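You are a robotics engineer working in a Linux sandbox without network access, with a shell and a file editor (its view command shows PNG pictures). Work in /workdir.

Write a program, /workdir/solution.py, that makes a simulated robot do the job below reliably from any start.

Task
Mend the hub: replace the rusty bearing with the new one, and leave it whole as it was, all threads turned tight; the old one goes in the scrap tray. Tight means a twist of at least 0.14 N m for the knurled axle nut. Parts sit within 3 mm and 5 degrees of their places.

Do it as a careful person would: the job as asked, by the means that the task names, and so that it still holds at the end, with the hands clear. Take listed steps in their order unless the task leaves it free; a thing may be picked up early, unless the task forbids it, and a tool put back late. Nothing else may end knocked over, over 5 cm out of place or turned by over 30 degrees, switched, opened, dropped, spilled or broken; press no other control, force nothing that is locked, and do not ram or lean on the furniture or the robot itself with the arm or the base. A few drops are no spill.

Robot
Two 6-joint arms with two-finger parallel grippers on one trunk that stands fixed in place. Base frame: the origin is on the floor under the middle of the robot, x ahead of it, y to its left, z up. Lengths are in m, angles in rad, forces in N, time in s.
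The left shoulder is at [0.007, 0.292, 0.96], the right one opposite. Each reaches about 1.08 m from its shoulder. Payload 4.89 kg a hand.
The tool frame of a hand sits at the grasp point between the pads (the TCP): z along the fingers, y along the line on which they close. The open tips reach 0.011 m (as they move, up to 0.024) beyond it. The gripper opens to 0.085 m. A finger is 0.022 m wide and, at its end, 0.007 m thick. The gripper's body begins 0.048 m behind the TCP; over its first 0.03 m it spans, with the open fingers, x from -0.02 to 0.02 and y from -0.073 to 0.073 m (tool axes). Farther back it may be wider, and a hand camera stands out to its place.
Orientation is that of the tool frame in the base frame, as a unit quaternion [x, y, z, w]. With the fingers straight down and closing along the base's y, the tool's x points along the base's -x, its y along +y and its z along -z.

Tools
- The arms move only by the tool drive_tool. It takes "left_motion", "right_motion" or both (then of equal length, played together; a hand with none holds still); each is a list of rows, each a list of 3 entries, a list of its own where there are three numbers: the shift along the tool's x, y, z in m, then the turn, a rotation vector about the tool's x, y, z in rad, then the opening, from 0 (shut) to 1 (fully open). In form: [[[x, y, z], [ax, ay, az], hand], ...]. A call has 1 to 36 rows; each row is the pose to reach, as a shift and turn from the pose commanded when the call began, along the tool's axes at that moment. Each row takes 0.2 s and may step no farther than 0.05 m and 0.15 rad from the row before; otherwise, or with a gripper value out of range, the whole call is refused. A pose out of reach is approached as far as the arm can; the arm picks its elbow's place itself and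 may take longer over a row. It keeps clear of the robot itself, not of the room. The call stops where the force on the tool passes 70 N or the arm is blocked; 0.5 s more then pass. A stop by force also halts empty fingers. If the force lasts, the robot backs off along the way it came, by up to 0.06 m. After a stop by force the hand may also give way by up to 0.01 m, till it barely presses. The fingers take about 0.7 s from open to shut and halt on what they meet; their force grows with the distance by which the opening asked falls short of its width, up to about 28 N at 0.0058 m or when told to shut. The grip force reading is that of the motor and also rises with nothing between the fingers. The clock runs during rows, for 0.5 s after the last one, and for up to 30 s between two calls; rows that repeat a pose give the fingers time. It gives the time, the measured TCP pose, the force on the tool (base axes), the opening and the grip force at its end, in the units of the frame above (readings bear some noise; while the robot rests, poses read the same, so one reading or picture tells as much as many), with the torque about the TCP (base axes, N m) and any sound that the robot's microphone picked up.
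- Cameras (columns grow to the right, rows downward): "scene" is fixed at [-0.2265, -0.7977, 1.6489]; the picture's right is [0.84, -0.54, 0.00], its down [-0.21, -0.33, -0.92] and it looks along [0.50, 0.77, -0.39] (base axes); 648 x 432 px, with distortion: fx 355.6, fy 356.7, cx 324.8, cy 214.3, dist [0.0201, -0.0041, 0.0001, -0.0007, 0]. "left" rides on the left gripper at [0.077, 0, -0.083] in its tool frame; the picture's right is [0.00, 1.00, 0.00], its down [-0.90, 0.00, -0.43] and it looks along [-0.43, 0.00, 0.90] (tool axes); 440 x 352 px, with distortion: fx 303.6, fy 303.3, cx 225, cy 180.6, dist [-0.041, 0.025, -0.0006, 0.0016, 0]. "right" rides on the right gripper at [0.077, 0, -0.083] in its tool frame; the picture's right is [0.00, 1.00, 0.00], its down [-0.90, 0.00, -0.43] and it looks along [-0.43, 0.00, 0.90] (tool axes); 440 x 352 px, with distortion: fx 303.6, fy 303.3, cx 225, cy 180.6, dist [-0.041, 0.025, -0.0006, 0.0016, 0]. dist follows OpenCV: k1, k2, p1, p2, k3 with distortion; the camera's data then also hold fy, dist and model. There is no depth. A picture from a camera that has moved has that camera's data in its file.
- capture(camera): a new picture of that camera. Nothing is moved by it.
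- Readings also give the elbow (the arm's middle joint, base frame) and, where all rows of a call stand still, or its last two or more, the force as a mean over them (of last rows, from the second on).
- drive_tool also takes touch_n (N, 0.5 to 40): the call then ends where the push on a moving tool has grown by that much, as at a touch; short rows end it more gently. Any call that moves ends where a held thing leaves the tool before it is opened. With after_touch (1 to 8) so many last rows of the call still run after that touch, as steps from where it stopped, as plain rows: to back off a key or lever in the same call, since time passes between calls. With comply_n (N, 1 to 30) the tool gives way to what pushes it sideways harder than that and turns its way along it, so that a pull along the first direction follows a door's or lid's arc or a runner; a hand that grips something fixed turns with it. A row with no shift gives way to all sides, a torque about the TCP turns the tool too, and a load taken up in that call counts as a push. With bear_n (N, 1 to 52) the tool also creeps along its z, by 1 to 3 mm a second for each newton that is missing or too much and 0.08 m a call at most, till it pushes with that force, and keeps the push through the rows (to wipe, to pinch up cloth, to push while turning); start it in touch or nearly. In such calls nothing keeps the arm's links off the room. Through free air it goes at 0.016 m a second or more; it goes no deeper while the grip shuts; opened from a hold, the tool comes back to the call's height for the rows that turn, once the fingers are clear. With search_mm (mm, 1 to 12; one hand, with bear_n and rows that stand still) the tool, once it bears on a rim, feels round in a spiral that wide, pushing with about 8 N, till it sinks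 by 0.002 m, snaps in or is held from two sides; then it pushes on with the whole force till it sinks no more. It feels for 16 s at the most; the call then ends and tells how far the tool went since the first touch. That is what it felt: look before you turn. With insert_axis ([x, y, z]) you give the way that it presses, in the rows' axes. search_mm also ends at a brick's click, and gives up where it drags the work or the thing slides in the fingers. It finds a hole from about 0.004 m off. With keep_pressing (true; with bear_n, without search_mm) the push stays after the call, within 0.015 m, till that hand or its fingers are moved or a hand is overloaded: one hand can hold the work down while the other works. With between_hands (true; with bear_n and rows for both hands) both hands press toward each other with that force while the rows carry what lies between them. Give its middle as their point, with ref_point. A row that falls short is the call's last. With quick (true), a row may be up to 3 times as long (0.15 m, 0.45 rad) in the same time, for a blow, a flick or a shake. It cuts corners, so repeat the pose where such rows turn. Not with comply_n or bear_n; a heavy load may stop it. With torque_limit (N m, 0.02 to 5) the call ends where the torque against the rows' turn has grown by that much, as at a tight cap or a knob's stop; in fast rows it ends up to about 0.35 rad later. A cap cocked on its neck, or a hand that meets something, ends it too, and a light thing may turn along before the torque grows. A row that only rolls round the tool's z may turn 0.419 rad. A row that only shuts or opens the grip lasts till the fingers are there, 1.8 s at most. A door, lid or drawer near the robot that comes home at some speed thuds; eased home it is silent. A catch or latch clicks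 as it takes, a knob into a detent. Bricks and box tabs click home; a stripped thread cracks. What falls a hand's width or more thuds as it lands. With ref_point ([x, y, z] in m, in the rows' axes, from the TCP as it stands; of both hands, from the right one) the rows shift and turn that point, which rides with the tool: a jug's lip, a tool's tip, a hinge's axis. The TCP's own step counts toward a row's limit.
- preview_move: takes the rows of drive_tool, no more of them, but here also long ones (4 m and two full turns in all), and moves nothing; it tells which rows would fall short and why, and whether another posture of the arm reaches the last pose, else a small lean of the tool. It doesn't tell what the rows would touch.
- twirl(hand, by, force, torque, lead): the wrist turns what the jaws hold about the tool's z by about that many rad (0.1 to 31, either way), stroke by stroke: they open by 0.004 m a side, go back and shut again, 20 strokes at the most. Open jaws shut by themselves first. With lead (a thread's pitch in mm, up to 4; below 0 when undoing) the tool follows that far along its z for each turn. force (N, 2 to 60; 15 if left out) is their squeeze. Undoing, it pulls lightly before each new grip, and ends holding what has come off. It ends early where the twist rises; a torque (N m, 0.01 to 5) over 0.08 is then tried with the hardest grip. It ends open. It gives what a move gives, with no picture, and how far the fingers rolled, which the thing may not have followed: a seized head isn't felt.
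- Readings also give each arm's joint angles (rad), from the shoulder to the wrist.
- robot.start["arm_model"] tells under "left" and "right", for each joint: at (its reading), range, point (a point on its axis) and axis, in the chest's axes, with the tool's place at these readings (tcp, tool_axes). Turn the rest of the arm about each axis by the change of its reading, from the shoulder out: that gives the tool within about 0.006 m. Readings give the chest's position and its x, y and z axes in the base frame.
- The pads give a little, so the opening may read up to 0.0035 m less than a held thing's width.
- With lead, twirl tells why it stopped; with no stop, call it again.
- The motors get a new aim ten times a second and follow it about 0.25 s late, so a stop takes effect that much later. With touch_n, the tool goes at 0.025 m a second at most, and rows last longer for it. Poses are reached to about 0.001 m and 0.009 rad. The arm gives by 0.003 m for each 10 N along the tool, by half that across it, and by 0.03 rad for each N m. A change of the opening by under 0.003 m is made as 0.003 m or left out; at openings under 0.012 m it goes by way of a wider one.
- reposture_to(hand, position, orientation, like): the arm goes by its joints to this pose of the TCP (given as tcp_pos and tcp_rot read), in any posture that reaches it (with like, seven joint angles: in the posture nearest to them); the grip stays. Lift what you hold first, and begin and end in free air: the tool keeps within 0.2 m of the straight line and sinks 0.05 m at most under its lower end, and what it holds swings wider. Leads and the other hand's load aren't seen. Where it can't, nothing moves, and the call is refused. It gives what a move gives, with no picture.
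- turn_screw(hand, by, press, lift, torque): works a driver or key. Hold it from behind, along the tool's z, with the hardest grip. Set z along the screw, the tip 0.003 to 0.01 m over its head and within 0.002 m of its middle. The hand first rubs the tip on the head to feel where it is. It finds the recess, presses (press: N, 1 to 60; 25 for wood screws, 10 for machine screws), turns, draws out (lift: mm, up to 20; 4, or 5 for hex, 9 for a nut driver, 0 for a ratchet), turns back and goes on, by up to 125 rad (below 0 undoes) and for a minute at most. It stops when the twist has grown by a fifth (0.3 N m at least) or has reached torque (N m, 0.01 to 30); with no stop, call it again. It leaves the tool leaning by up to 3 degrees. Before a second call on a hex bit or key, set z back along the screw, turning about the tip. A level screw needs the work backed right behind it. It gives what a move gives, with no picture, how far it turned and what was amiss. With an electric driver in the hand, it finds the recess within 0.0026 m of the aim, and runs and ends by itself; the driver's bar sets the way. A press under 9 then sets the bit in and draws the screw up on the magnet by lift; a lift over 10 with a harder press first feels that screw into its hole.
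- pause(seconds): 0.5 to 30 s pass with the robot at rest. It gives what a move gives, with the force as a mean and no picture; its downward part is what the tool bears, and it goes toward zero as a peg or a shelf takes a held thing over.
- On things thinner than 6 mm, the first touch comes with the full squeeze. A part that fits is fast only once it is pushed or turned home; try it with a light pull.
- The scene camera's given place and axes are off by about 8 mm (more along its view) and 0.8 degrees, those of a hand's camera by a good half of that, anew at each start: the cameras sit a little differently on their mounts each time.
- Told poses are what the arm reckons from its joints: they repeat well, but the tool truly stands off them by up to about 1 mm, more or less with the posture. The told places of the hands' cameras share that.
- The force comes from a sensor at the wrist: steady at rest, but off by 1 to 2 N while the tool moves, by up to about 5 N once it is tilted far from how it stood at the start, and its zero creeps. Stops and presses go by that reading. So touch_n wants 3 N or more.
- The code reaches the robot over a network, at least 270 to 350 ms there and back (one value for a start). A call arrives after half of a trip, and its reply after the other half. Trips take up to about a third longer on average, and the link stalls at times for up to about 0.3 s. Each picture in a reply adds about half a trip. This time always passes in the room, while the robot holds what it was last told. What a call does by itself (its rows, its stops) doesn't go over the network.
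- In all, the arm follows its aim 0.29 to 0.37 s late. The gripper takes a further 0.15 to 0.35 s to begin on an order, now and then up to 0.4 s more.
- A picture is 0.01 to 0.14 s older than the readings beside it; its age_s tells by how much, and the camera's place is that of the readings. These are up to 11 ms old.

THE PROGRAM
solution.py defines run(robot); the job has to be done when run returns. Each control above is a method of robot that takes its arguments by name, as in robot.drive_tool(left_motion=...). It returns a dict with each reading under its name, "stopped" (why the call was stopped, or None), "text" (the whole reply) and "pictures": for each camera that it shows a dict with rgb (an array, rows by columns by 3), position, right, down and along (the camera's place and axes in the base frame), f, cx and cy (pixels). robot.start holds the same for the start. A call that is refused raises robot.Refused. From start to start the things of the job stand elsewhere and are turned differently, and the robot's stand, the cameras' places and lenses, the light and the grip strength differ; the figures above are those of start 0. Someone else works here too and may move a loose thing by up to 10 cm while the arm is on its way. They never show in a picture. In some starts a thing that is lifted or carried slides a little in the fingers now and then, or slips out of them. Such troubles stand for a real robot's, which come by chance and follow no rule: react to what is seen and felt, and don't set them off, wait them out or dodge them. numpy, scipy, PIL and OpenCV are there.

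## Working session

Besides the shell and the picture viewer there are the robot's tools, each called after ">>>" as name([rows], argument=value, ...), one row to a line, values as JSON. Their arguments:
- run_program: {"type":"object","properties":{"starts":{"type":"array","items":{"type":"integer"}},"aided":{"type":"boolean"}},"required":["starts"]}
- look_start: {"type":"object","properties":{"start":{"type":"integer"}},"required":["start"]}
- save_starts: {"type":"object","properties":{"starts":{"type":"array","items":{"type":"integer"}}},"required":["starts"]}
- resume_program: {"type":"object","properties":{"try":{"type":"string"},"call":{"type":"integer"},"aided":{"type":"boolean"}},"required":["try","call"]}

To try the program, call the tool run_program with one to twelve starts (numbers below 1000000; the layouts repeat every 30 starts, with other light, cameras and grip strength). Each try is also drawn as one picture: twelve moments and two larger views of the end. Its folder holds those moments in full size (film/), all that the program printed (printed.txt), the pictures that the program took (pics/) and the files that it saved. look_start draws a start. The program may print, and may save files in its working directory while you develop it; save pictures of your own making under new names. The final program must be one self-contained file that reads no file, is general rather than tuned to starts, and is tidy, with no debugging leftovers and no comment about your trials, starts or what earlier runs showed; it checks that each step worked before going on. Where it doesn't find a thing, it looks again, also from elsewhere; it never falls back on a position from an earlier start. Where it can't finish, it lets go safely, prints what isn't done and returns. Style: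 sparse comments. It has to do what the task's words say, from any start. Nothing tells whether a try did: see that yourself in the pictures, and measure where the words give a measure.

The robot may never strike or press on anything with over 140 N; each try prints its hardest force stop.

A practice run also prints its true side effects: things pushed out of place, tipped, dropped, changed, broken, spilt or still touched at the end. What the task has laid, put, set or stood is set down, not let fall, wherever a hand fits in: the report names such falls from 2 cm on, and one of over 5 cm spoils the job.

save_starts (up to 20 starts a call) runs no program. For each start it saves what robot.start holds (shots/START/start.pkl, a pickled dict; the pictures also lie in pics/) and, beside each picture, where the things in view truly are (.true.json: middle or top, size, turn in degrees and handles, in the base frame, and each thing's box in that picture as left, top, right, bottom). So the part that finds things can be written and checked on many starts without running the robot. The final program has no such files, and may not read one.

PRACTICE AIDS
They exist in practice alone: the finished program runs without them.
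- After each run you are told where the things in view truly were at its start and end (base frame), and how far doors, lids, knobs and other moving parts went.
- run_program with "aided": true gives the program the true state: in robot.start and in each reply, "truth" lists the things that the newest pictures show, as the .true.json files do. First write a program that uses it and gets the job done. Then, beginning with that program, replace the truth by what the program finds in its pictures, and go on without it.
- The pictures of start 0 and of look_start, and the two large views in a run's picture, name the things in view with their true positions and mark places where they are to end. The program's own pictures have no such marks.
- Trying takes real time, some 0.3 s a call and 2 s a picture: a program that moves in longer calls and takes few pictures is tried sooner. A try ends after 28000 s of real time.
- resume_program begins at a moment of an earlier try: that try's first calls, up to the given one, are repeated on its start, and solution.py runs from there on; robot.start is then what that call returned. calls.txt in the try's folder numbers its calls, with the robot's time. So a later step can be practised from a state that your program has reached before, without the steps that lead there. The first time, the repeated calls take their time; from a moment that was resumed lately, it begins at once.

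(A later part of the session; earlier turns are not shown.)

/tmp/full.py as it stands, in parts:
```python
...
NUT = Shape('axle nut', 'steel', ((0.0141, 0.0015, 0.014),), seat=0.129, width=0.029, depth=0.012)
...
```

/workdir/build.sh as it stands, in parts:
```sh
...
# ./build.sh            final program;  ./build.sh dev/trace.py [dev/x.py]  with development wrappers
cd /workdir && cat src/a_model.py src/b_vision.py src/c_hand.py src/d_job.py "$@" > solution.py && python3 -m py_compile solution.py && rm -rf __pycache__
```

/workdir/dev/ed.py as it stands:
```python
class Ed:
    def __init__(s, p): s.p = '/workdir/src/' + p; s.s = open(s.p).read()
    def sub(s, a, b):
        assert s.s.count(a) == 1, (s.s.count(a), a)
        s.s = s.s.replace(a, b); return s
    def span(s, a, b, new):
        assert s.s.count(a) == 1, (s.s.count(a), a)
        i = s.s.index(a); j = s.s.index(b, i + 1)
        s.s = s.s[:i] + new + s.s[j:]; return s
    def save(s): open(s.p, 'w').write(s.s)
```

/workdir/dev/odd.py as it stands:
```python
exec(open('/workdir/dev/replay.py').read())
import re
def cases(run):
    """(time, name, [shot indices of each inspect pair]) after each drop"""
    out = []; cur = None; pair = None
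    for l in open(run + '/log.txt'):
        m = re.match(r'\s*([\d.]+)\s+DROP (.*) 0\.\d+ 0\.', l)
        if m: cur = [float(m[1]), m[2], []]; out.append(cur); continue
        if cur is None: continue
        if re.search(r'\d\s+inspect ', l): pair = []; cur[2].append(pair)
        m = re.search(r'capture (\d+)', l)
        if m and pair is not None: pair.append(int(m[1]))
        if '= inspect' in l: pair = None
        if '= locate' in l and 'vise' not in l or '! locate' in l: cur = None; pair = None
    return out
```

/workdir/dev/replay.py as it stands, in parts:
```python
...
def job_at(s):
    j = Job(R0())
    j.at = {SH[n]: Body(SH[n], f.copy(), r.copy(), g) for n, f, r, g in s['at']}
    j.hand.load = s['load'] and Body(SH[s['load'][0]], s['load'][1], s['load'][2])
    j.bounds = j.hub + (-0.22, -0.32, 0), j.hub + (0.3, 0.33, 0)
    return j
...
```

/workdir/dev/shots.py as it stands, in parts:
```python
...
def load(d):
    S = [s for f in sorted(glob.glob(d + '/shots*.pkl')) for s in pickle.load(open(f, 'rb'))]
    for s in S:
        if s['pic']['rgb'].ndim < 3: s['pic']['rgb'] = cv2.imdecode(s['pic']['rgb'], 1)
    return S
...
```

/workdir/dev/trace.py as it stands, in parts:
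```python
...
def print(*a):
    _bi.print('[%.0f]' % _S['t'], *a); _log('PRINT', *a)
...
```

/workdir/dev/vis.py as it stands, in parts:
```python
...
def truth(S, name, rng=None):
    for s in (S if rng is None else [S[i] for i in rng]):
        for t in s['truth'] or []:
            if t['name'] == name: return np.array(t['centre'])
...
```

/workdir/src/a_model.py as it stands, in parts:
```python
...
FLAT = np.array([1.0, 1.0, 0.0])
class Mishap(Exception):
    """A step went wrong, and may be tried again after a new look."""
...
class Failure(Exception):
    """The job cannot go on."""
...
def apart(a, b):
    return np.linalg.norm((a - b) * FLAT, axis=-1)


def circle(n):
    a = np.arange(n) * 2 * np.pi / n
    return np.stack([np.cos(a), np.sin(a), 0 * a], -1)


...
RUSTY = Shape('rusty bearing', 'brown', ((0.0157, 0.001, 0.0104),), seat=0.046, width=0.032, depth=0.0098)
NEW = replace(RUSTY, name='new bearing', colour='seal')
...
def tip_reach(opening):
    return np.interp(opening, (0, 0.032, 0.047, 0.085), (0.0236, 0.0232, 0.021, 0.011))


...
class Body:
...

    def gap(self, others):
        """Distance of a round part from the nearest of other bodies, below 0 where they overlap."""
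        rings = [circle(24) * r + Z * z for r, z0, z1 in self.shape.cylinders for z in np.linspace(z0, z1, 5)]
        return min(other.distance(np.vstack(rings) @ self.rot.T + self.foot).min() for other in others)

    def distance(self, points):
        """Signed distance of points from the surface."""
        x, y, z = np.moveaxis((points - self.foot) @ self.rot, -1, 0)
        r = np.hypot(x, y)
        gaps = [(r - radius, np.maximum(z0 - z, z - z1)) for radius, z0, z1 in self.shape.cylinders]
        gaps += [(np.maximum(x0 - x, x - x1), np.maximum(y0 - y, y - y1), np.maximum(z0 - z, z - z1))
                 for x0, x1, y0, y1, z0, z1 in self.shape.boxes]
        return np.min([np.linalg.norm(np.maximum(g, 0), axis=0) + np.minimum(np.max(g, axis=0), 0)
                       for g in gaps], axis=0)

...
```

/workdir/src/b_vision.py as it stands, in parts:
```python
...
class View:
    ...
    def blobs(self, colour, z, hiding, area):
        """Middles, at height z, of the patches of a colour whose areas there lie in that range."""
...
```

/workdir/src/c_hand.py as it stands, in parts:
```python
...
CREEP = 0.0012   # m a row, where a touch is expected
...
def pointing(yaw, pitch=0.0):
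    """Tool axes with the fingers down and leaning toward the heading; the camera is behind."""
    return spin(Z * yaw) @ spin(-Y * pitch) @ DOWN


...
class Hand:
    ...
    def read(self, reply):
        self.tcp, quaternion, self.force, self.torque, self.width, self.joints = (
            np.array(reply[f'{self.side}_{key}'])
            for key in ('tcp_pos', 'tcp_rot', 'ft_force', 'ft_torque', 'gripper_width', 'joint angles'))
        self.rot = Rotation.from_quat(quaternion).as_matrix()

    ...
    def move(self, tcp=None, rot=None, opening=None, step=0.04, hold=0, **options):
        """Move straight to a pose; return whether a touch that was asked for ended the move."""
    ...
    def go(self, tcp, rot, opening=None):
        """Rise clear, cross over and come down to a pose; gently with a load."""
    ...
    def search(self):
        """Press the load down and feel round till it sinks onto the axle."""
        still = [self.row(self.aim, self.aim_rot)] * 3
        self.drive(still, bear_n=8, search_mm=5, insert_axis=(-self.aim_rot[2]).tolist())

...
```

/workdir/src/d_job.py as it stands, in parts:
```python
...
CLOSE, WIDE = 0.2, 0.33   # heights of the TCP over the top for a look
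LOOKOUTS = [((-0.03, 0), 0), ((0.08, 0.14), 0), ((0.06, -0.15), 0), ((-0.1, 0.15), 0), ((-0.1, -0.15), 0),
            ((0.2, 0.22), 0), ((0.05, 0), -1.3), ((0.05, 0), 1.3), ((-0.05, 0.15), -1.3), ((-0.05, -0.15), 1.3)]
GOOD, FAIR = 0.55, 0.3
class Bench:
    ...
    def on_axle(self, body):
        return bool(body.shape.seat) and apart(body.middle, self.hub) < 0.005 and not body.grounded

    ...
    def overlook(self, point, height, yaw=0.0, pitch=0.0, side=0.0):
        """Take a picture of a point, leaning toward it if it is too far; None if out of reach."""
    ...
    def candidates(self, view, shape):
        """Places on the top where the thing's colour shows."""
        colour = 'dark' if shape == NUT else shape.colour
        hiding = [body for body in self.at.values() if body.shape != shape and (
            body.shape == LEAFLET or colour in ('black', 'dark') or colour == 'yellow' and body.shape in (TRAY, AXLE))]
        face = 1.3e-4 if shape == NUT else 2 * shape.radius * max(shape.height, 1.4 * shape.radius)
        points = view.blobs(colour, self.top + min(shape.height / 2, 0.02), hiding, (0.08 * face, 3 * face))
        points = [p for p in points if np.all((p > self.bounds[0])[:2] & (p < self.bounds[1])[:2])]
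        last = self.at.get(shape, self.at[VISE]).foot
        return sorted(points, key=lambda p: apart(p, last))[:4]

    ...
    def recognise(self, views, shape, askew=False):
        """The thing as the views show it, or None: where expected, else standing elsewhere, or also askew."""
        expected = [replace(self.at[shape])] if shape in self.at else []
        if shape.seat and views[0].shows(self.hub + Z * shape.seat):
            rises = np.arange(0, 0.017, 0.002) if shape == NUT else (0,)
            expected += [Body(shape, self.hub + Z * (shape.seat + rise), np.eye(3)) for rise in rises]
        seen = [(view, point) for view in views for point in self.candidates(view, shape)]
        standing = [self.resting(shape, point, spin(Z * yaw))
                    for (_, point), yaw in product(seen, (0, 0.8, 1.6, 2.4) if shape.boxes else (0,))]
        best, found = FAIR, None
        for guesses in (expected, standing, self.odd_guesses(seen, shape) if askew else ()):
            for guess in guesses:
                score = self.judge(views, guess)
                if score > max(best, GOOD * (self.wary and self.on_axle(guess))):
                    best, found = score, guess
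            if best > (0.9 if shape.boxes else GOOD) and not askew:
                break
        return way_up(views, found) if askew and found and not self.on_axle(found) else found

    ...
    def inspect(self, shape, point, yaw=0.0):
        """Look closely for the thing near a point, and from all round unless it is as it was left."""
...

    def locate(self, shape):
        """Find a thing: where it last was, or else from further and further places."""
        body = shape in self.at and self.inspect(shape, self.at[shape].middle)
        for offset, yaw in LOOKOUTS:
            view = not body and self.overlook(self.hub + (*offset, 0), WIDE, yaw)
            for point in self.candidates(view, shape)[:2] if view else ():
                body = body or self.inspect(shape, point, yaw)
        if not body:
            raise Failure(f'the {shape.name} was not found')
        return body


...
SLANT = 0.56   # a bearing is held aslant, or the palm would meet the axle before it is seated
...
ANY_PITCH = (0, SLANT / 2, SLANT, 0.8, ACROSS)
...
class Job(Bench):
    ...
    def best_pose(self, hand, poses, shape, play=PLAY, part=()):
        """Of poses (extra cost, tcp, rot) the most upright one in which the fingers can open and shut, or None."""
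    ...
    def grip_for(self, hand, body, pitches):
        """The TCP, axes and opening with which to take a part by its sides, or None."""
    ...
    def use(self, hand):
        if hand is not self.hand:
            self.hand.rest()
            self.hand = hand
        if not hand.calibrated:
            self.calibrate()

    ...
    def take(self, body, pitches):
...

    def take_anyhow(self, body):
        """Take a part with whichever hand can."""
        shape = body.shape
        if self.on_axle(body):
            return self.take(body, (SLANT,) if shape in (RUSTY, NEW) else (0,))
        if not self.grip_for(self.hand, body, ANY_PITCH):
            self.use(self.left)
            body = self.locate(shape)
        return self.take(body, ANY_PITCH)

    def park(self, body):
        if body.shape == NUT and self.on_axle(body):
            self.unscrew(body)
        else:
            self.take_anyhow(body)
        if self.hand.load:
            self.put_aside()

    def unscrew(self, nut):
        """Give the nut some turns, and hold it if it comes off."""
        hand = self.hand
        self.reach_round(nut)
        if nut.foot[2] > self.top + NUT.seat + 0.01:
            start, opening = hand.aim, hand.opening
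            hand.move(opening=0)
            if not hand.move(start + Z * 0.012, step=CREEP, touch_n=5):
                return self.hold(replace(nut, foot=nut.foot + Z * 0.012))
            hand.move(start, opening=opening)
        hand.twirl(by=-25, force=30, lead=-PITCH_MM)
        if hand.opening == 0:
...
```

```bash
cd /workdir && sed -i "s/MORPH_ELLIPSE, ([0-9]*, [0-9]*)/MORPH_ELLIPSE, (13, 13)/" src/b_vision.py && python3 - <<'E'
import sys; sys.path.insert(0,'dev')
from ed import Ed
e=Ed('d_job.py')
e.sub('''        points = [p for p in points if np.all((p > self.bounds''','''        if shape == NUT:
            points += view.blobs('knurled', self.top + 0.01, hiding, (5e-4, 25e-4))
        points = [p for p in points if np.all((p > self.bounds''')
e.span('''    def locate(self, shape):''','''        if not body:
            raise Failure(f'the {shape.name} was not found')''','''    def locate(self, shape):
        """Find a thing: where it last was, or else from further and further places."""
        body, tried = shape in self.at and self.inspect(shape, self.at[shape].middle), []
        for offset, yaw in LOOKOUTS:
            view = not body and self.overlook(self.hub + (*offset, 0), WIDE, yaw)
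            for point in self.candidates(view, shape) if view else ():
                if not body and sum(apart(point, p) < 0.025 for p in tried) < 2:
                    tried.append(point)
                    body = self.inspect(shape, point, yaw)
''')
e.save()
E
cat > /tmp/t2.py <<'E'
exec(open('/workdir/dev/odd.py').read())
# every thorough look for the nut in the logs
for run in sorted(glob.glob('/workdir/runs/021_*')):
    S=load(run); lines=open(run+'/log.txt').read().split('\n'); cur=None; k=0
    for l in lines:
        if re.search(r'\d\s+inspect axle nut',l): cur=[]
        m=re.search(r'capture (\d+)',l)
        if m and cur is not None: cur.append(int(m[1]))
        if '= inspect' in l or re.search(r'\d\s+(inspect|locate|until|recover)',l) and 'inspect axle nut' not in l: cur=None
        if cur is not None and len(cur)==7:
            idx=cur[2:]; cur=None; k+=1
            if k>6: continue
            vs=[view(S[i]) for i in idx]; j=job_at(S[idx[-1]]); j.wary=True; j.bounds=(j.hub+(-0.23,-0.31,0),j.hub+(.38,.32,0))
            sc=[]; J=j.judge
            def jj(v,b): r=J(v,b); sc.append((r,b)); return r
            j.judge=jj; t=time.process_time(); b=j.recognise(vs,NUT,True); p=truth(S[idx[-1]],NUT)
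            tl=[x['tilt'] for x in S[idx[-1]]['truth'] or [] if x['name'].endswith('nut')]
            print(run[-2:],idx,'true',None if p is None else np.round(p-j.hub,3),tl,'cpu %.0f n %d'%(time.process_time()-t,len(sc)),'->',b and (np.round(b.middle-j.hub,3),round(np.degrees(b.tilt))))
            print('      ',['%.2f %s t%d'%(r,np.round(x.middle-j.hub,3),np.degrees(x.tilt)) for r,x in sorted(sc,key=lambda a:-a[0])[:12:3]])
E
python3 /tmp/t2.py
```

```text
31 [52, 53, 54, 55, 56] true None [] cpu 19 n 114 -> (array([-0.09 ,  0.12 ,  0.007]), 0)
       ['0.88 [-0.09   0.12   0.007] t0', '0.87 [-0.09   0.12   0.007] t0', '0.87 [-0.09   0.12   0.007] t0', '0.52 [-0.092  0.126  0.014] t90']
31 [76, 77, 78, 79, 80] true [-0.054 -0.035  0.013] [40] cpu 19 n 114 -> (array([-0.054, -0.035,  0.013]), 20)
       ['0.66 [-0.054 -0.035  0.013] t20', '0.64 [-0.054 -0.035  0.013] t22', '0.61 [-0.057 -0.035  0.02 ] t30', '0.59 [-0.059 -0.035  0.022] t34']
40 [41, 42, 43, 44, 45] true [ 0.149 -1.063 -0.843] [180] cpu 9 n 55 -> (array([0.329, 0.153, 0.014]), 90)
       ['0.38 [0.329 0.153 0.014] t90', '0.29 [0.329 0.154 0.014] t90', '0.13 [ 0.326  0.155 -0.002] t29', '0.07 [ 0.33   0.154 -0.005] t52']
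40 [51, 52, 53, 54, 55] true [ 0.149 -1.063 -0.843] [180] cpu 10 n 63 -> (array([0.014, 0.172, 0.014]), 52)
       ['0.51 [0.014 0.172 0.014] t52', '0.48 [0.015 0.172 0.014] t54', '0.41 [0.015 0.17  0.015] t61', '0.37 [0.014 0.174 0.013] t59']
40 [58, 59, 60, 61, 62] true [ 0.149 -1.063 -0.843] [180] cpu 16 n 101 -> (array([0.015, 0.18 , 0.004]), 19)
       ['0.43 [0.015 0.18  0.004] t19', '0.26 [0.004 0.074 0.014] t90', '0.15 [0.006 0.074 0.014] t90', '0.11 [0.008 0.201 0.008] t32']
40 [65, 66, 67, 68, 69] true [ 0.149 -1.063 -0.843] [180] cpu 16 n 100 -> (array([0.014, 0.181, 0.002]), 22)
       ['0.33 [0.014 0.181 0.002] t21', '0.23 [-0.017  0.186  0.014] t90', '0.20 [-0.02   0.185  0.014] t90', '0.18 [-0.018  0.203  0.014] t90']
40 [72, 73, 74, 75, 76] true [ 0.149 -1.063 -0.843] [180] cpu 17 n 99 -> (array([0.302, 0.155, 0.014]), 90)
       ['0.41 [0.302 0.155 0.014] t90', '0.33 [0.301 0.156 0.014] t90', '0.27 [0.293 0.156 0.014] t90', '0.22 [-0.017  0.187  0.014] t90']
40 [79, 80, 81, 82, 83] true [ 0.149 -1.063 -0.843] [180] cpu 16 n 97 -> None
       ['0.27 [-0.017  0.185  0.014] t90', '0.24 [-0.016  0.187  0.014] t90', '0.21 [-0.017  0.205  0.014] t90', '0.19 [-0.014  0.204  0.014] t90']
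42 [52, 53, 54, 55, 56] true [-0.087  0.043  0.006] [180] cpu 20 n 114 -> (array([-0.087,  0.043,  0.007]), 0)
       ['0.85 [-0.087  0.043  0.007] t0', '0.85 [-0.087  0.043  0.007] t0', '0.85 [-0.087  0.043  0.007] t0', '0.85 [-0.087  0.043  0.007] t0']
42 [72, 73, 74, 75, 76] true [-0.09  -0.015  0.006] [0] cpu 19 n 114 -> (array([-0.089, -0.014,  0.006]), 1)
       ['0.69 [-0.089 -0.014  0.006] t0', '0.61 [-0.089 -0.015  0.009] t44', '0.59 [-0.088 -0.014  0.006] t37', '0.57 [-0.092 -0.022  0.004] t27']
47 [39, 40, 41, 42, 43] true [-0.081 -0.042  0.007] [0] cpu 19 n 114 -> (array([-0.081, -0.042,  0.007]), 0)
       ['0.85 [-0.081 -0.042  0.007] t0', '0.85 [-0.081 -0.042  0.007] t0', '0.84 [-0.081 -0.042  0.007] t0', '0.84 [-0.081 -0.042  0.007] t0']
47 [53, 54, 55, 56, 57] true None [] cpu 18 n 114 -> (array([-0.088,  0.024,  0.007]), 0)
       ['0.85 [-0.088  0.024  0.007] t0', '0.84 [-0.088  0.024  0.007] t0', '0.84 [-0.088  0.024  0.007] t0', '0.84 [-0.088  0.024  0.007] t0']
53 [45, 46, 47, 48, 49] true [-0.087  0.04   0.015] [90] cpu 18 n 114 -> (array([-0.086,  0.04 ,  0.014]), 90)
       ['0.72 [-0.086  0.04   0.014] t90', '0.59 [-0.087  0.04   0.014] t90', '0.55 [-0.084  0.042  0.014] t90', '0.52 [-0.087  0.039  0.014] t90']
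53 [52, 53, 54, 55, 56] true [-0.087  0.04   0.015] [90] cpu 19 n 105 -> (array([-0.086,  0.041,  0.014]), 90)
       ['0.59 [-0.086  0.041  0.014] t90', '0.58 [-0.087  0.041  0.014] t90', '0.42 [-0.086  0.041  0.014] t90', '0.36 [0.016 0.186 0.007] t70']
53 [59, 60, 61, 62, 63] true [-0.087  0.04   0.015] [90] cpu 18 n 103 -> (array([-0.087,  0.039,  0.014]), 90)
       ['0.66 [-0.087  0.039  0.014] t90', '0.54 [-0.087  0.04   0.014] t90', '0.48 [0.001 0.176 0.009] t58', '0.33 [0.012 0.187 0.01 ] t38']
53 [66, 67, 68, 69, 70] true [-0.087  0.04   0.015] [90] cpu 17 n 102 -> (array([-0.086,  0.041,  0.014]), 90)
       ['0.60 [-0.086  0.041  0.014] t90', '0.50 [-0.087  0.041  0.014] t90', '0.45 [-0.086  0.041  0.014] t90', '0.39 [0.015 0.194 0.008] t71']
53 [73, 74, 75, 76, 77] true [-0.087  0.04   0.015] [90] cpu 18 n 105 -> (array([-0.088,  0.039,  0.014]), 90)
       ['0.65 [-0.088  0.039  0.014] t90', '0.52 [-0.087  0.04   0.014] t90', '0.45 [-0.086  0.041  0.014] t90', '0.29 [0.    0.205 0.008] t58']
53 [80, 81, 82, 83, 84] true [-0.087  0.04   0.015] [90] cpu 18 n 105 -> (array([-0.088,  0.038,  0.014]), 90)
       ['0.66 [-0.088  0.038  0.014] t90', '0.58 [-0.087  0.042  0.014] t90', '0.52 [-0.086  0.04   0.014] t90', '0.47 [-0.002  0.183  0.006] t50']
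```

```bash
cd /workdir && python3 - <<'E'
import sys; sys.path.insert(0,'dev')
from ed import Ed
e=Ed('d_job.py')
e.sub('''                if score > max(best, GOOD * (self.wary and self.on_axle(guess))):
''','''                unlikely = shape.seat and not guess.grounded and (askew or self.wary)
                if score > max(best, GOOD if unlikely else 0):
''')
e.span('''    def take_anyhow(self, body):''','''    def park(self''','''    def take_anyhow(self, body):
        """Take a part with whichever hand can."""
        shape = body.shape
        if self.on_axle(body):
            return self.take(body, (SLANT,) if shape in (RUSTY, NEW) else (0,))
        if not self.grip_for(self.hand, body, ANY_PITCH):
            if body.gap(self.others(shape)) < 0.015 and self.draw_clear(body):
                raise Mishap(f'the {shape.name} lay too close to something')
            self.use(self.left)
            body = self.locate(shape)
        return self.take(body, ANY_PITCH)

    def draw_clear(self, body):
        """Draw a part away from its neighbours under the shut finger tips; False if they can't reach it."""
        hand, others = self.hand, self.others(body.shape)
        shifted = [replace(body, foot=body.foot + 0.025 * way) for way in circle(12)]
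        way = max(shifted, key=lambda b: b.gap(others) - 0.2 * apart(b.foot, self.hub)).foot - body.foot
        over = body.middle * FLAT + Z * (body.rings()[:, 2].max() + 0.004) - 0.15 * way
        rots = [pointing(k * np.pi / 6, pitch) for k, pitch in product(range(12), (0, 0.4))]
        poses = [(0, over + Z * 0.011 * abs(rot[2, 0]) - rot[:, 2] * tip_reach(0), rot) for rot in rots]
        pose = self.best_pose(hand, poses, replace(body.shape, width=0), 0)
        if pose:
            hand.go(pose[0] + Z * 0.005, pose[1], 0)
            if hand.move(pose[0] - Z * 0.012, step=CREEP, touch_n=3):
                hand.move(hand.aim + way, step=0.002, touch_n=12)
            hand.move(hand.aim + Z * 0.03)
        return bool(pose)

''')
e.save()
e=Ed('a_model.py')
e.span('''    def gap(self, others):''','''    def distance(''','''    def rings(self):
        """Points all over the side of a round part."""
        rings = [circle(24) * r + Z * z for r, z0, z1 in self.shape.cylinders for z in np.linspace(z0, z1, 5)]
        return np.vstack(rings) @ self.rot.T + self.foot

    def gap(self, others):
        """Distance of a round part from the nearest of other bodies, below 0 where they overlap."""
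        return min(other.distance(self.rings()).min() for other in others)

''')
e.save()
E
sed -n '/def inspect/,/def still_there/p' src/d_job.py
```

```text
    def inspect(self, shape, point, yaw=0.0):
        """Look closely for the thing near a point, and from all round unless it is as it was left."""
        was = self.at.get(shape)
        for sides in ((), (-1.3, 0, 1.3)):
            at_hub = apart(point, self.hub) < 0.06
            stands = [(yaw, 0, 0.035), (yaw, 0.45 * at_hub, -0.035), *((side, 0.45, 0) for side in sides)]
            views = list(filter(None, [self.overlook(point, CLOSE, *stand) for stand in stands]))
            if len(views) < 2:
                return None
            if at_hub and shape != VISE:
                self.note(self.recognise(views, VISE) or self.locate(VISE))
            body = self.recognise(views, shape, askew=bool(sides and shape.seat))
            places = [body.middle] if body else [p for view in views for p in self.candidates(view, shape)]
            if not places or sides and not body:
                return None
            if body and shape.boxes and apart(body.middle, point) < 0.03 or body and self.on_axle(body):
                break
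            if body and was and was.grounded and apart(body.foot, was.foot) < 0.005 and not self.wary:
                break
            point = min(places, key=lambda place: apart(place, point))
        self.note(body)
        for other in list(self.at.values()):
            if other.grounded and other.shape not in (shape, VISE) and not self.still_there(views[0], other):
                self.note(self.recognise(views, other.shape) or other)
        return body

    def still_there(self, view, body):
```

```bash
cd /workdir; ls; wc -l src/*; cat build.sh; ls dev
```

```text
build.sh
dev
pics
runs
shots
solution.py
src
src_bak_019
start0
  215 src/a_model.py
  210 src/b_vision.py
  182 src/c_hand.py
  664 src/d_job.py
 1271 total
#!/bin/sh
# ./build.sh            final program;  ./build.sh dev/trace.py [dev/x.py]  with development wrappers
cd /workdir && cat src/a_model.py src/b_vision.py src/c_hand.py src/d_job.py "$@" > solution.py && python3 -m py_compile solution.py && rm -rf __pycache__
aided1.py
dims.py
drops.py
ed.py
explore1.py
explore2.py
explore3.py
explore4.py
explore5.py
explore6.py
explore7.py
explore8.py
explore9.py
lg.sh
lib.py
mont.py
nutax.py
odd.py
off1.py
off2.py
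quiet.py
replay.py
shots.py
trace.py
vis.py
```

```bash
cd /workdir; cat src/a_model.py src/b_vision.py
```

```text
"""Replace the rusty bearing of a hub that stands in an axle vise.

Things are found by fitting their outlines to the hand cameras' pictures. Every step begins
with a fresh look, so a part that has been moved or has slipped is taken from where it lies.
"""
from contextlib import suppress
from dataclasses import dataclass, replace
from itertools import combinations, product

import cv2
import numpy as np
from scipy.optimize import least_squares
from scipy.spatial.transform import Rotation

X, Y, Z = np.eye(3)
FLAT = np.array([1.0, 1.0, 0.0])


class Mishap(Exception):
    """A step went wrong, and may be tried again after a new look."""


class Short(Mishap):
    """The arm did not get all the way."""


class Failure(Exception):
    """The job cannot go on."""


def spin(vector):
    return cv2.Rodrigues(np.asarray(vector, float))[0]


def rotvec(matrix):
    return Rotation.from_matrix(matrix).as_rotvec()


def unit(v):
    return v / np.maximum(np.linalg.norm(v, axis=-1, keepdims=True), 1e-12)


def apart(a, b):
    return np.linalg.norm((a - b) * FLAT, axis=-1)


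def circle(n):
    a = np.arange(n) * 2 * np.pi / n
    return np.stack([np.cos(a), np.sin(a), 0 * a], -1)


# ---------------------------------------------------------------- shapes

@dataclass(frozen=True)
class Shape:
    """Cylinders (radius, z0, z1) and boxes (x0, x1, y0, y1, z0, z1) that make one thing."""
    name: str
    colour: str
    cylinders: tuple = ()
    boxes: tuple = ()
    seat: float = 0.0    # height of its foot on the axle, over the vise's foot
    width: float = 0.0   # between the fingers
    depth: float = 0.0   # of the finger tips under its top

    @property
    def height(self):
        return max(solid[-1] for solid in self.cylinders + self.boxes)

    @property
    def radius(self):
        return max([c[0] for c in self.cylinders] + [np.hypot(b[1], b[3]) for b in self.boxes])


def box(x, y, z0, z1):
    return (-x / 2, x / 2, -y / 2, y / 2, z0, z1)


NUT = Shape('axle nut', 'steel', ((0.0141, 0.0015, 0.014),), seat=0.129, width=0.029, depth=0.012)
COVER = Shape('dust cover', 'black', ((0.0185, 0.0015, 0.011),), seat=0.117, width=0.037, depth=0.009)
SHELL = Shape('hub shell', 'red', ((0.021, 0, 0.01), (0.0287, 0.01, 0.012), (0.018, 0.012, 0.058),
                                   (0.0287, 0.058, 0.06), (0.021, 0.06, 0.07)),
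              seat=0.047, width=0.042, depth=0.008)
SPACER = Shape('spacer sleeve', 'yellow', ((0.0094, 0.001, 0.05),), seat=0.056, width=0.019, depth=0.023)
RUSTY = Shape('rusty bearing', 'brown', ((0.0157, 0.001, 0.0104),), seat=0.046, width=0.032, depth=0.0098)
NEW = replace(RUSTY, name='new bearing', colour='seal')
VISE = Shape('axle vise', 'blue', boxes=(box(0.09, 0.12, 0, 0.01), box(0.058, 0.09, 0.01, 0.034)))
AXLE = Shape('axle', 'steel', ((0.01, 0.038, 0.046), (0.0058, 0.046, 0.145)), (box(0.036, 0.052, 0.036, 0.038),))
TRAY = Shape('scrap tray', 'yellow', boxes=(box(0.085, 0.1, 0, 0.022),))
TRAY_WALLS = Shape('scrap tray', 'yellow', boxes=(
    (-0.0425, -0.0395, -0.05, 0.05, 0, 0.022), (0.0395, 0.0425, -0.05, 0.05, 0, 0.022),
    (-0.0425, 0.0425, -0.05, -0.047, 0, 0.022), (-0.0425, 0.0425, 0.047, 0.05, 0, 0.022)))
LEAFLET = Shape('leaflet', 'white', boxes=((0, 0.01, -0.42, 0, 0, 0.32),))
LEAFLET_LEAN = 0.63
TRAY_FLOOR = 0.004
SEAL_RADII = (0.0083, 0.0136)
NUT_BORE = 0.0065
PITCH_MM = 1.75


def tip_reach(opening):
    return np.interp(opening, (0, 0.032, 0.047, 0.085), (0.0236, 0.0232, 0.021, 0.011))


def gripper(opening):
    """Fingers and palm in the tool frame; the first four boxes are the fingers' ends."""
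    y, tip = opening / 2, tip_reach(opening)
    side = [(-0.011, 0.011, y, y + 0.0075, tip - 0.04, tip),
            (-0.008, 0.008, y + 0.007, y + 0.0145, tip - 0.04, tip - 0.006),
            (-0.019, 0.019, y, y + 0.028, -0.05, tip - 0.04),
            (-0.014, 0.014, y, 0.062 + 0.13 * opening, -0.07, tip - 0.054)]
    both = [b for x0, x1, y0, y1, z0, z1 in side for b in ((x0, x1, y0, y1, z0, z1), (x0, x1, -y1, -y0, z0, z1))]
    return Shape('gripper', 'black', boxes=(*both, box(0.04, 0.1, -0.08, -0.048)))


@dataclass(eq=False)
class Body:
    shape: Shape
    foot: np.ndarray
    rot: np.ndarray
    grounded: bool = False   # stands upright on the top

    @property
    def middle(self):
        return self.foot + self.rot[:, 2] * self.shape.height / 2

    @property
    def tilt(self):
        return np.arccos(np.clip(self.rot[2, 2], -1, 1))

    def turned_over(self):
        return Body(self.shape, 2 * self.middle - self.foot, self.rot @ spin(X * np.pi))

    def rings(self):
        """Points all over the side of a round part."""
        rings = [circle(24) * r + Z * z for r, z0, z1 in self.shape.cylinders for z in np.linspace(z0, z1, 5)]
        return np.vstack(rings) @ self.rot.T + self.foot

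    def gap(self, others):
        """Distance of a round part from the nearest of other bodies, below 0 where they overlap."""
        return min(other.distance(self.rings()).min() for other in others)

    def distance(self, points):
        """Signed distance of points from the surface."""
        x, y, z = np.moveaxis((points - self.foot) @ self.rot, -1, 0)
        r = np.hypot(x, y)
        gaps = [(r - radius, np.maximum(z0 - z, z - z1)) for radius, z0, z1 in self.shape.cylinders]
        gaps += [(np.maximum(x0 - x, x - x1), np.maximum(y0 - y, y - y1), np.maximum(z0 - z, z - z1))
                 for x0, x1, y0, y1, z0, z1 in self.shape.boxes]
        return np.min([np.linalg.norm(np.maximum(g, 0), axis=0) + np.minimum(np.max(g, axis=0), 0)
                       for g in gaps], axis=0)

    def hit(self, eye, points):
        """How far along the rays from the eye to the points the body begins, 1 being at the point."""
        o = (eye - self.foot) @ self.rot
        d = (points - eye) @ self.rot + 1e-12
        spans = []
        for radius, z0, z1 in self.shape.cylinders:
            a, b = (d[..., :2] ** 2).sum(-1), d[..., :2] @ o[:2]
            root = b * b - a * (o[:2] @ o[:2] - radius ** 2)
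            half = np.sign(root) * np.sqrt(np.abs(root))
            ends = (z0 - o[2]) / d[..., 2], (z1 - o[2]) / d[..., 2]
            spans.append((np.maximum((-b - half) / a, np.minimum(*ends)),
                          np.minimum((-b + half) / a, np.maximum(*ends))))
        for solid in self.shape.boxes:
            ends = (np.array(solid[::2]) - o) / d, (np.array(solid[1::2]) - o) / d
            spans.append((np.minimum(*ends).max(-1), np.maximum(*ends).min(-1)))
        return np.min([np.where((near < far) & (far > 0), near, np.inf) for near, far in spans], axis=0)

    def outline(self, eye):
        """Points of the outline as seen from the eye, and the way outward at each."""
        o = (eye - self.foot) @ self.rot
        points, along = [], []
        for radius, z0, z1 in self.shape.cylinders:
            ring = circle(int(radius * 3500) + 12)
            for z in (z0, z1):
                points.append(ring * radius + Z * z)
                along.append(np.cross(Z, ring))
            graze = np.arccos(radius / max(radius, np.hypot(o[0], o[1])))
            zs = np.arange(z0 + 0.001, z1, 0.002)
            for a in np.arctan2(o[1], o[0]) + np.array([graze, -graze]):
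                points.append(spin(Z * a)[:, 0] * radius + np.outer(zs, Z))
                along.append(np.tile(Z, (len(zs), 1)))
        for solid in self.shape.boxes:
            limits = np.reshape(solid, (3, 2))
            for k in range(3):
                steps = np.arange(limits[k, 0] + 0.006, limits[k, 1] - 0.005, 0.003)
                grid = np.meshgrid(*[steps if i == k else limits[i] for i in range(3)])
                points.append(np.stack(grid, -1).reshape(-1, 3))
                along.append(np.tile(np.eye(3)[k], (len(points[-1]), 1)))
        points = np.vstack(points) @ self.rot.T + self.foot
        side = unit(np.cross(np.vstack(along) @ self.rot.T, points - eye))
        ahead, behind = (np.isfinite(self.hit(eye, points + s * side)) for s in (5e-5, -5e-5))
        keep = ahead != behind
        return points[keep], (side * np.where(ahead, -1, 1)[:, None])[keep]

    def rims(self, eye):
        """The visible edges as (points, ways outward, colour within); the last tells the body best.

        Steel looks much like the top, so the new bearing is told by its seal, and a nut that lies
        on the top by the dark that shows through its bore."""
        if not (self.shape == NEW or self.shape == NUT and self.grounded):
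            return [(*self.outline(eye), self.shape.colour)]
        o = (eye - self.foot) @ self.rot
        near, far = (self.shape.height, 0) if o[2] > 0 else (0, self.shape.height)
        ring = np.vstack([circle(48)] * 2)
        if self.shape == NEW:
            points = ring * np.repeat(SEAL_RADII, 48)[:, None] + Z * near
            outward, keep, colour = ring * np.repeat([-1, 1], 48)[:, None], slice(None), 'seal'
        else:
            points = ring * NUT_BORE + np.outer(np.repeat([near, far], 48), Z)
            through = o + (points - o) * ((np.repeat([far, near], 48) - o[2]) / (points[:, 2] - o[2]))[:, None]
            outward, keep, colour = ring, apart(through, 0) < NUT_BORE, 'dark'
        side = unit(np.cross(np.cross(Z, ring), points - o))
        side *= np.sign((side * outward).sum(1))[:, None]
        return [(*self.outline(eye), 'steel'), (points[keep] @ self.rot.T + self.foot, side[keep] @ self.rot.T, colour)]


# ---------------------------------------------------------------- vision

CAMERA_AT = np.array([0.077, 0.0, -0.083])
CAMERA_AXES = np.array([[0, 1, 0], [-0.9028, 0, -0.43], [-0.43, 0, 0.9028]]).T


class View:
    """A hand camera's picture. `mount` is the camera's shift and turn off its nominal place."""

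    def __init__(self, picture, tcp, opening, mount):
        self.told = np.stack([picture[k] for k in ('right', 'down', 'along')], -1)
        tool = self.told @ CAMERA_AXES.T
        self.told_eye = tcp + tool @ CAMERA_AT
        self.fingers = Body(gripper(opening), tcp, tool)
        self.mount = mount
        self.focal = np.array([picture['f'], picture.get('fy', picture['f'])])
        self.centre = np.array([picture['cx'], picture['cy']])
        self.lens = np.asarray(picture.get('dist', np.zeros(5)), float)
        self.rgb = balanced(picture['rgb'])

    @property
    def eye(self):
        return self.told_eye + self.told @ self.mount[:3]

    @property
    def axes(self):
        return self.told @ spin(self.mount[3:])

    def project(self, points):
        c = (points - self.eye) @ self.axes
        x, y = np.moveaxis(np.clip(c[..., :2] / np.maximum(c[..., 2:], 1e-3), -1.2, 1.2), -1, 0)
        k1, k2, p1, p2, k3 = self.lens
        r2 = x * x + y * y
        gain = 1 + r2 * (k1 + r2 * (k2 + r2 * k3))
        bent = (x * gain + 2 * p1 * x * y + p2 * (r2 + 2 * x * x), y * gain + p1 * (r2 + 2 * y * y) + 2 * p2 * x * y)
        return np.stack(bent, -1) * self.focal + self.centre

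    def on_plane(self, pixels, z):
        flat = cv2.undistortPoints(((pixels - self.centre) / self.focal)[:, None], np.eye(3), self.lens)[:, 0]
        rays = np.column_stack([flat, np.ones(len(flat))]) @ self.axes.T
        return self.eye + rays * (z - self.eye[2]) / np.minimum(rays[:, 2:], -0.05)

    def shows(self, points, bodies=()):
        """Which points are in the picture and hidden by neither the fingers nor the bodies."""
        pixels = self.project(points)
        seen = np.all((pixels > 3) & (pixels < np.array(self.rgb.shape[1::-1]) - 4), -1)
        for body in (self.fingers, *bodies):
            seen &= body.hit(self.eye, points) > 0.995
        return seen

    def across(self, points, outward, others, steps):
        """For the visible edge points: the points, their pixels and normals, and the colours along these."""
        seen = self.shows(points + 0.001 * outward, others) & self.shows(points - 0.001 * outward, others)
        points, outward = points[seen], outward[seen]
        pixels = self.project(points)
        normals = unit(self.project(points + 1e-4 * outward) - pixels)
        lines = pixels[:, None] + np.reshape(steps, (-1, 1)) * normals[:, None]
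        aside = normals[:, None, ::-1] * [1, -1]
        return points, pixels, normals, sum(sample(self.rgb, lines + k * aside) for k in (-1, 0, 1)) / 3

    def blobs(self, colour, z, hiding, area):
        """Middles, at height z, of the patches of a colour whose areas there lie in that range."""
        mask = self.knurled() if colour == 'knurled' else likeness(self.rgb, colour) > 0.5
        mask = cv2.morphologyEx(mask.astype(np.uint8), cv2.MORPH_OPEN, np.ones((2, 2)))
        pixels = np.argwhere(mask)[:, ::-1]
        if not len(pixels):
            return []
        points = self.on_plane(pixels.astype(float), z)
        mask[mask > 0] = self.shows(points, hiding)
        count, labels = cv2.connectedComponents(cv2.dilate(mask, np.ones((3, 3))))
        labels = (labels * mask)[pixels[:, 1], pixels[:, 0]]
        rays = points - self.eye
        areas = (rays @ self.axes[:, 2]) ** 3 / np.abs(rays[:, 2]) / self.focal.prod()
        return [points[labels == k].mean(0) for k in range(1, count) if area[0] < areas[labels == k].sum() < area[1]]

    def knurled(self):
        """The broad patches of the picture that are grey and full of fine contrast."""
        slope = np.hypot(*np.gradient(np.log(self.rgb.mean(-1))))
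        busy = cv2.medianBlur((slope > 0.022 + 1.5 * np.percentile(slope, 30)).astype(np.uint8), 9)
        busy &= cv2.medianBlur((likeness(self.rgb, 'steel') > 0.5).astype(np.uint8), 5)
        return cv2.morphologyEx(busy, cv2.MORPH_OPEN, cv2.getStructuringElement(cv2.MORPH_ELLIPSE, (13, 13)))

    def plain(self, grid):
        """Which cells of a grid on the top show a bare, even surface."""
        rgb = sample(self.rgb, self.project(grid))
        level = rgb.mean(-1)
        slope = np.hypot(*np.gradient(cv2.GaussianBlur(np.log(level), (0, 0), 0.8)))
        tint = np.ptp(cv2.GaussianBlur(rgb, (0, 0), 1), axis=-1) / level
        return self.shows(grid) & (slope < 0.035) & (tint < 0.2) & (level > 0.42)


def balanced(rgb):
    """The picture scaled so that its bright, dull-coloured parts are a neutral 1."""
    rgb = cv2.GaussianBlur(rgb.astype(np.float32), (0, 0), 0.7) + 1
    pixels = rgb[::4, ::4].reshape(-1, 3)
    light = pixels.min(1)
    return rgb / np.median(pixels[light >= np.percentile(light, 60)], axis=0)


def likeness(rgb, colour):
    """About 1 for that colour and 0 for others."""
    r, g, b = np.moveaxis(rgb, -1, 0)
    level = (r + g + b) / 3 + 0.08
    dull = 2 - np.ptp(rgb, axis=-1) / level / 0.2
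    value = {'red': (r - 1.6 * np.maximum(g, b)) / level / 0.45,
             'brown': np.minimum.reduce([r - 1.04 * g, 2.4 * g - r, 1.6 * b - g]) / level / 0.12,
             'yellow': (np.minimum(r, 1.4 * g) - 1.3 * b) / level / 0.4,
             'blue': (b - 1.15 * r) / level / 0.3,
             'seal': (b - 1.42 * np.maximum(r, g)) / level / 0.16,
             'black': np.minimum((0.55 - level) / 0.15, dull),
             'dark': (0.42 - level) / 0.15,
             'steel': np.minimum((level - 0.3) / 0.1, dull)}[colour]
    return np.clip(value, 0, 1)


def sample(image, pixels):
    if not pixels.size:
        return np.zeros((*pixels.shape[:2], 3))
    pixels = pixels.astype(np.float32)
    return cv2.remap(image, pixels[..., 0], pixels[..., 1], cv2.INTER_LINEAR, borderMode=cv2.BORDER_REPLICATE)


def edges(view, body, others, reach):
    """Match the body's rims to the picture, by colour from afar and by contrast from near.

    Yields points, normals, the pixels found and their weights."""
    steps = np.arange(-reach - 1, reach + 1.01, 0.25)
    for points, outward, colour in body.rims(view.eye):
        if colour == 'steel' and reach > 5:
            continue
        points, pixels, normals, colours = view.across(points, outward, others, steps)
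        if colour == 'steel' or reach < 3:
            change = np.linalg.norm(colours[:, :-8] - colours[:, 8:], axis=-1) / 0.15
        else:
            like = likeness(colours, colour)
            change = np.maximum(like[:, :-8] - like[:, 8:], 0) / 0.3
        best = np.argmax(change * np.exp(-0.5 * (steps[4:-4] / reach) ** 2), 1)
        off = steps[4:-4][best]
        weights = np.minimum(change[np.arange(len(best)), best], 1) * (np.abs(off) < reach)
        yield points, normals, pixels + off[:, None] * normals, weights


def fit(views, bodies, others, shift, turn=0.0, camera=False, frame=np.eye(3), reaches=(12, 7, 4, 2, 2)):
    """Move the bodies as one till their rims match the views; return the share that matches.

    `shift` and `turn` are the spreads along and about the frame's axes, 0 where fixed.
    With `camera`, the camera's place on its mount is fitted too."""
    spread = np.concatenate([np.broadcast_to(s, 3) for s in (shift, turn, 0.005 * camera, 0.01 * camera)])
    free = spread > 0
    pivot, mount = bodies[0].middle, views[0].mount
    start, first = [(body.foot, body.rot) for body in bodies], mount.copy()

    def place(x):
        change = np.zeros(12)
        change[free] = x * spread[free]
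        mount[:] = first + change[6:]
        rot = spin(frame @ change[3:6])
        for body, (foot, was) in zip(bodies, start):
            body.foot, body.rot = pivot + frame @ change[:3] + rot @ (foot - pivot), rot @ was

    def misses():
        return np.concatenate([((view.project(local @ body.rot.T + body.foot) - found) * normals).sum(1)
                               for view, body, local, normals, found in matches])

    def residuals(x):
        place(x)
        miss = misses()
        return np.append(weights * miss / (1 + (miss / (0.3 * reach)) ** 2) ** 0.25, x)

    x, share = np.zeros(free.sum()), 0.0
    for reach in reaches:
        matches, weights = [], np.zeros(0)
        for view, body in product(views, bodies):
            rest = [b for b in (*bodies, *others) if b is not body]
            for points, normals, found, weight in edges(view, body, rest, reach):
                matches.append((view, body, (points - body.foot) @ body.rot, normals, found))
                weights = np.append(weights, weight)
        share = 0.0
        if len(weights) >= 20:
            x = least_squares(residuals, x, max_nfev=12).x
            place(x)
            share = np.mean(weights * (np.abs(misses()) < 1))
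    return share


def colour_match(views, body, others):
    """How well the body's colour shows within its rim and not beyond it, up to 1."""
    scores = []
    for view in views:
        points, outward, colour = body.rims(view.eye)[-1]
        like = likeness(view.across(points, outward, others, (-1.7, 2.2))[3], colour)
        scores += list(like[:, 0] - like[:, 1] * (colour != 'steel'))
    match = np.sum(scores) / max(len(scores), 20)
    if body.shape == NUT:
        face = body.foot + (circle(24) * 0.0105 + Z * NUT.height) @ body.rot.T
        match *= np.mean([likeness(sample(view.rgb, view.project(face)[None]), 'steel') for view in views])
    return match


def way_up(views, body):
    """The part with its upper end as its top. The shell's top is its flat face; its foot is hollow."""
    ends = body, body.turned_over()
    if body.shape != SHELL:
        return min(ends, key=lambda end: end.tilt)
    view, end = max(product(views, ends), key=lambda pair: unit(pair[0].eye - body.middle) @ pair[1].rot[:, 2])
    face = np.array([circle(24) * radius + Z * SHELL.height for radius in (0.011, 0.014, 0.017)])
    red = sample(view.rgb, view.project(face @ end.rot.T + end.foot))[..., 0]
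    return end if red.std() < 0.17 * red.mean() else ends[end is body]
```

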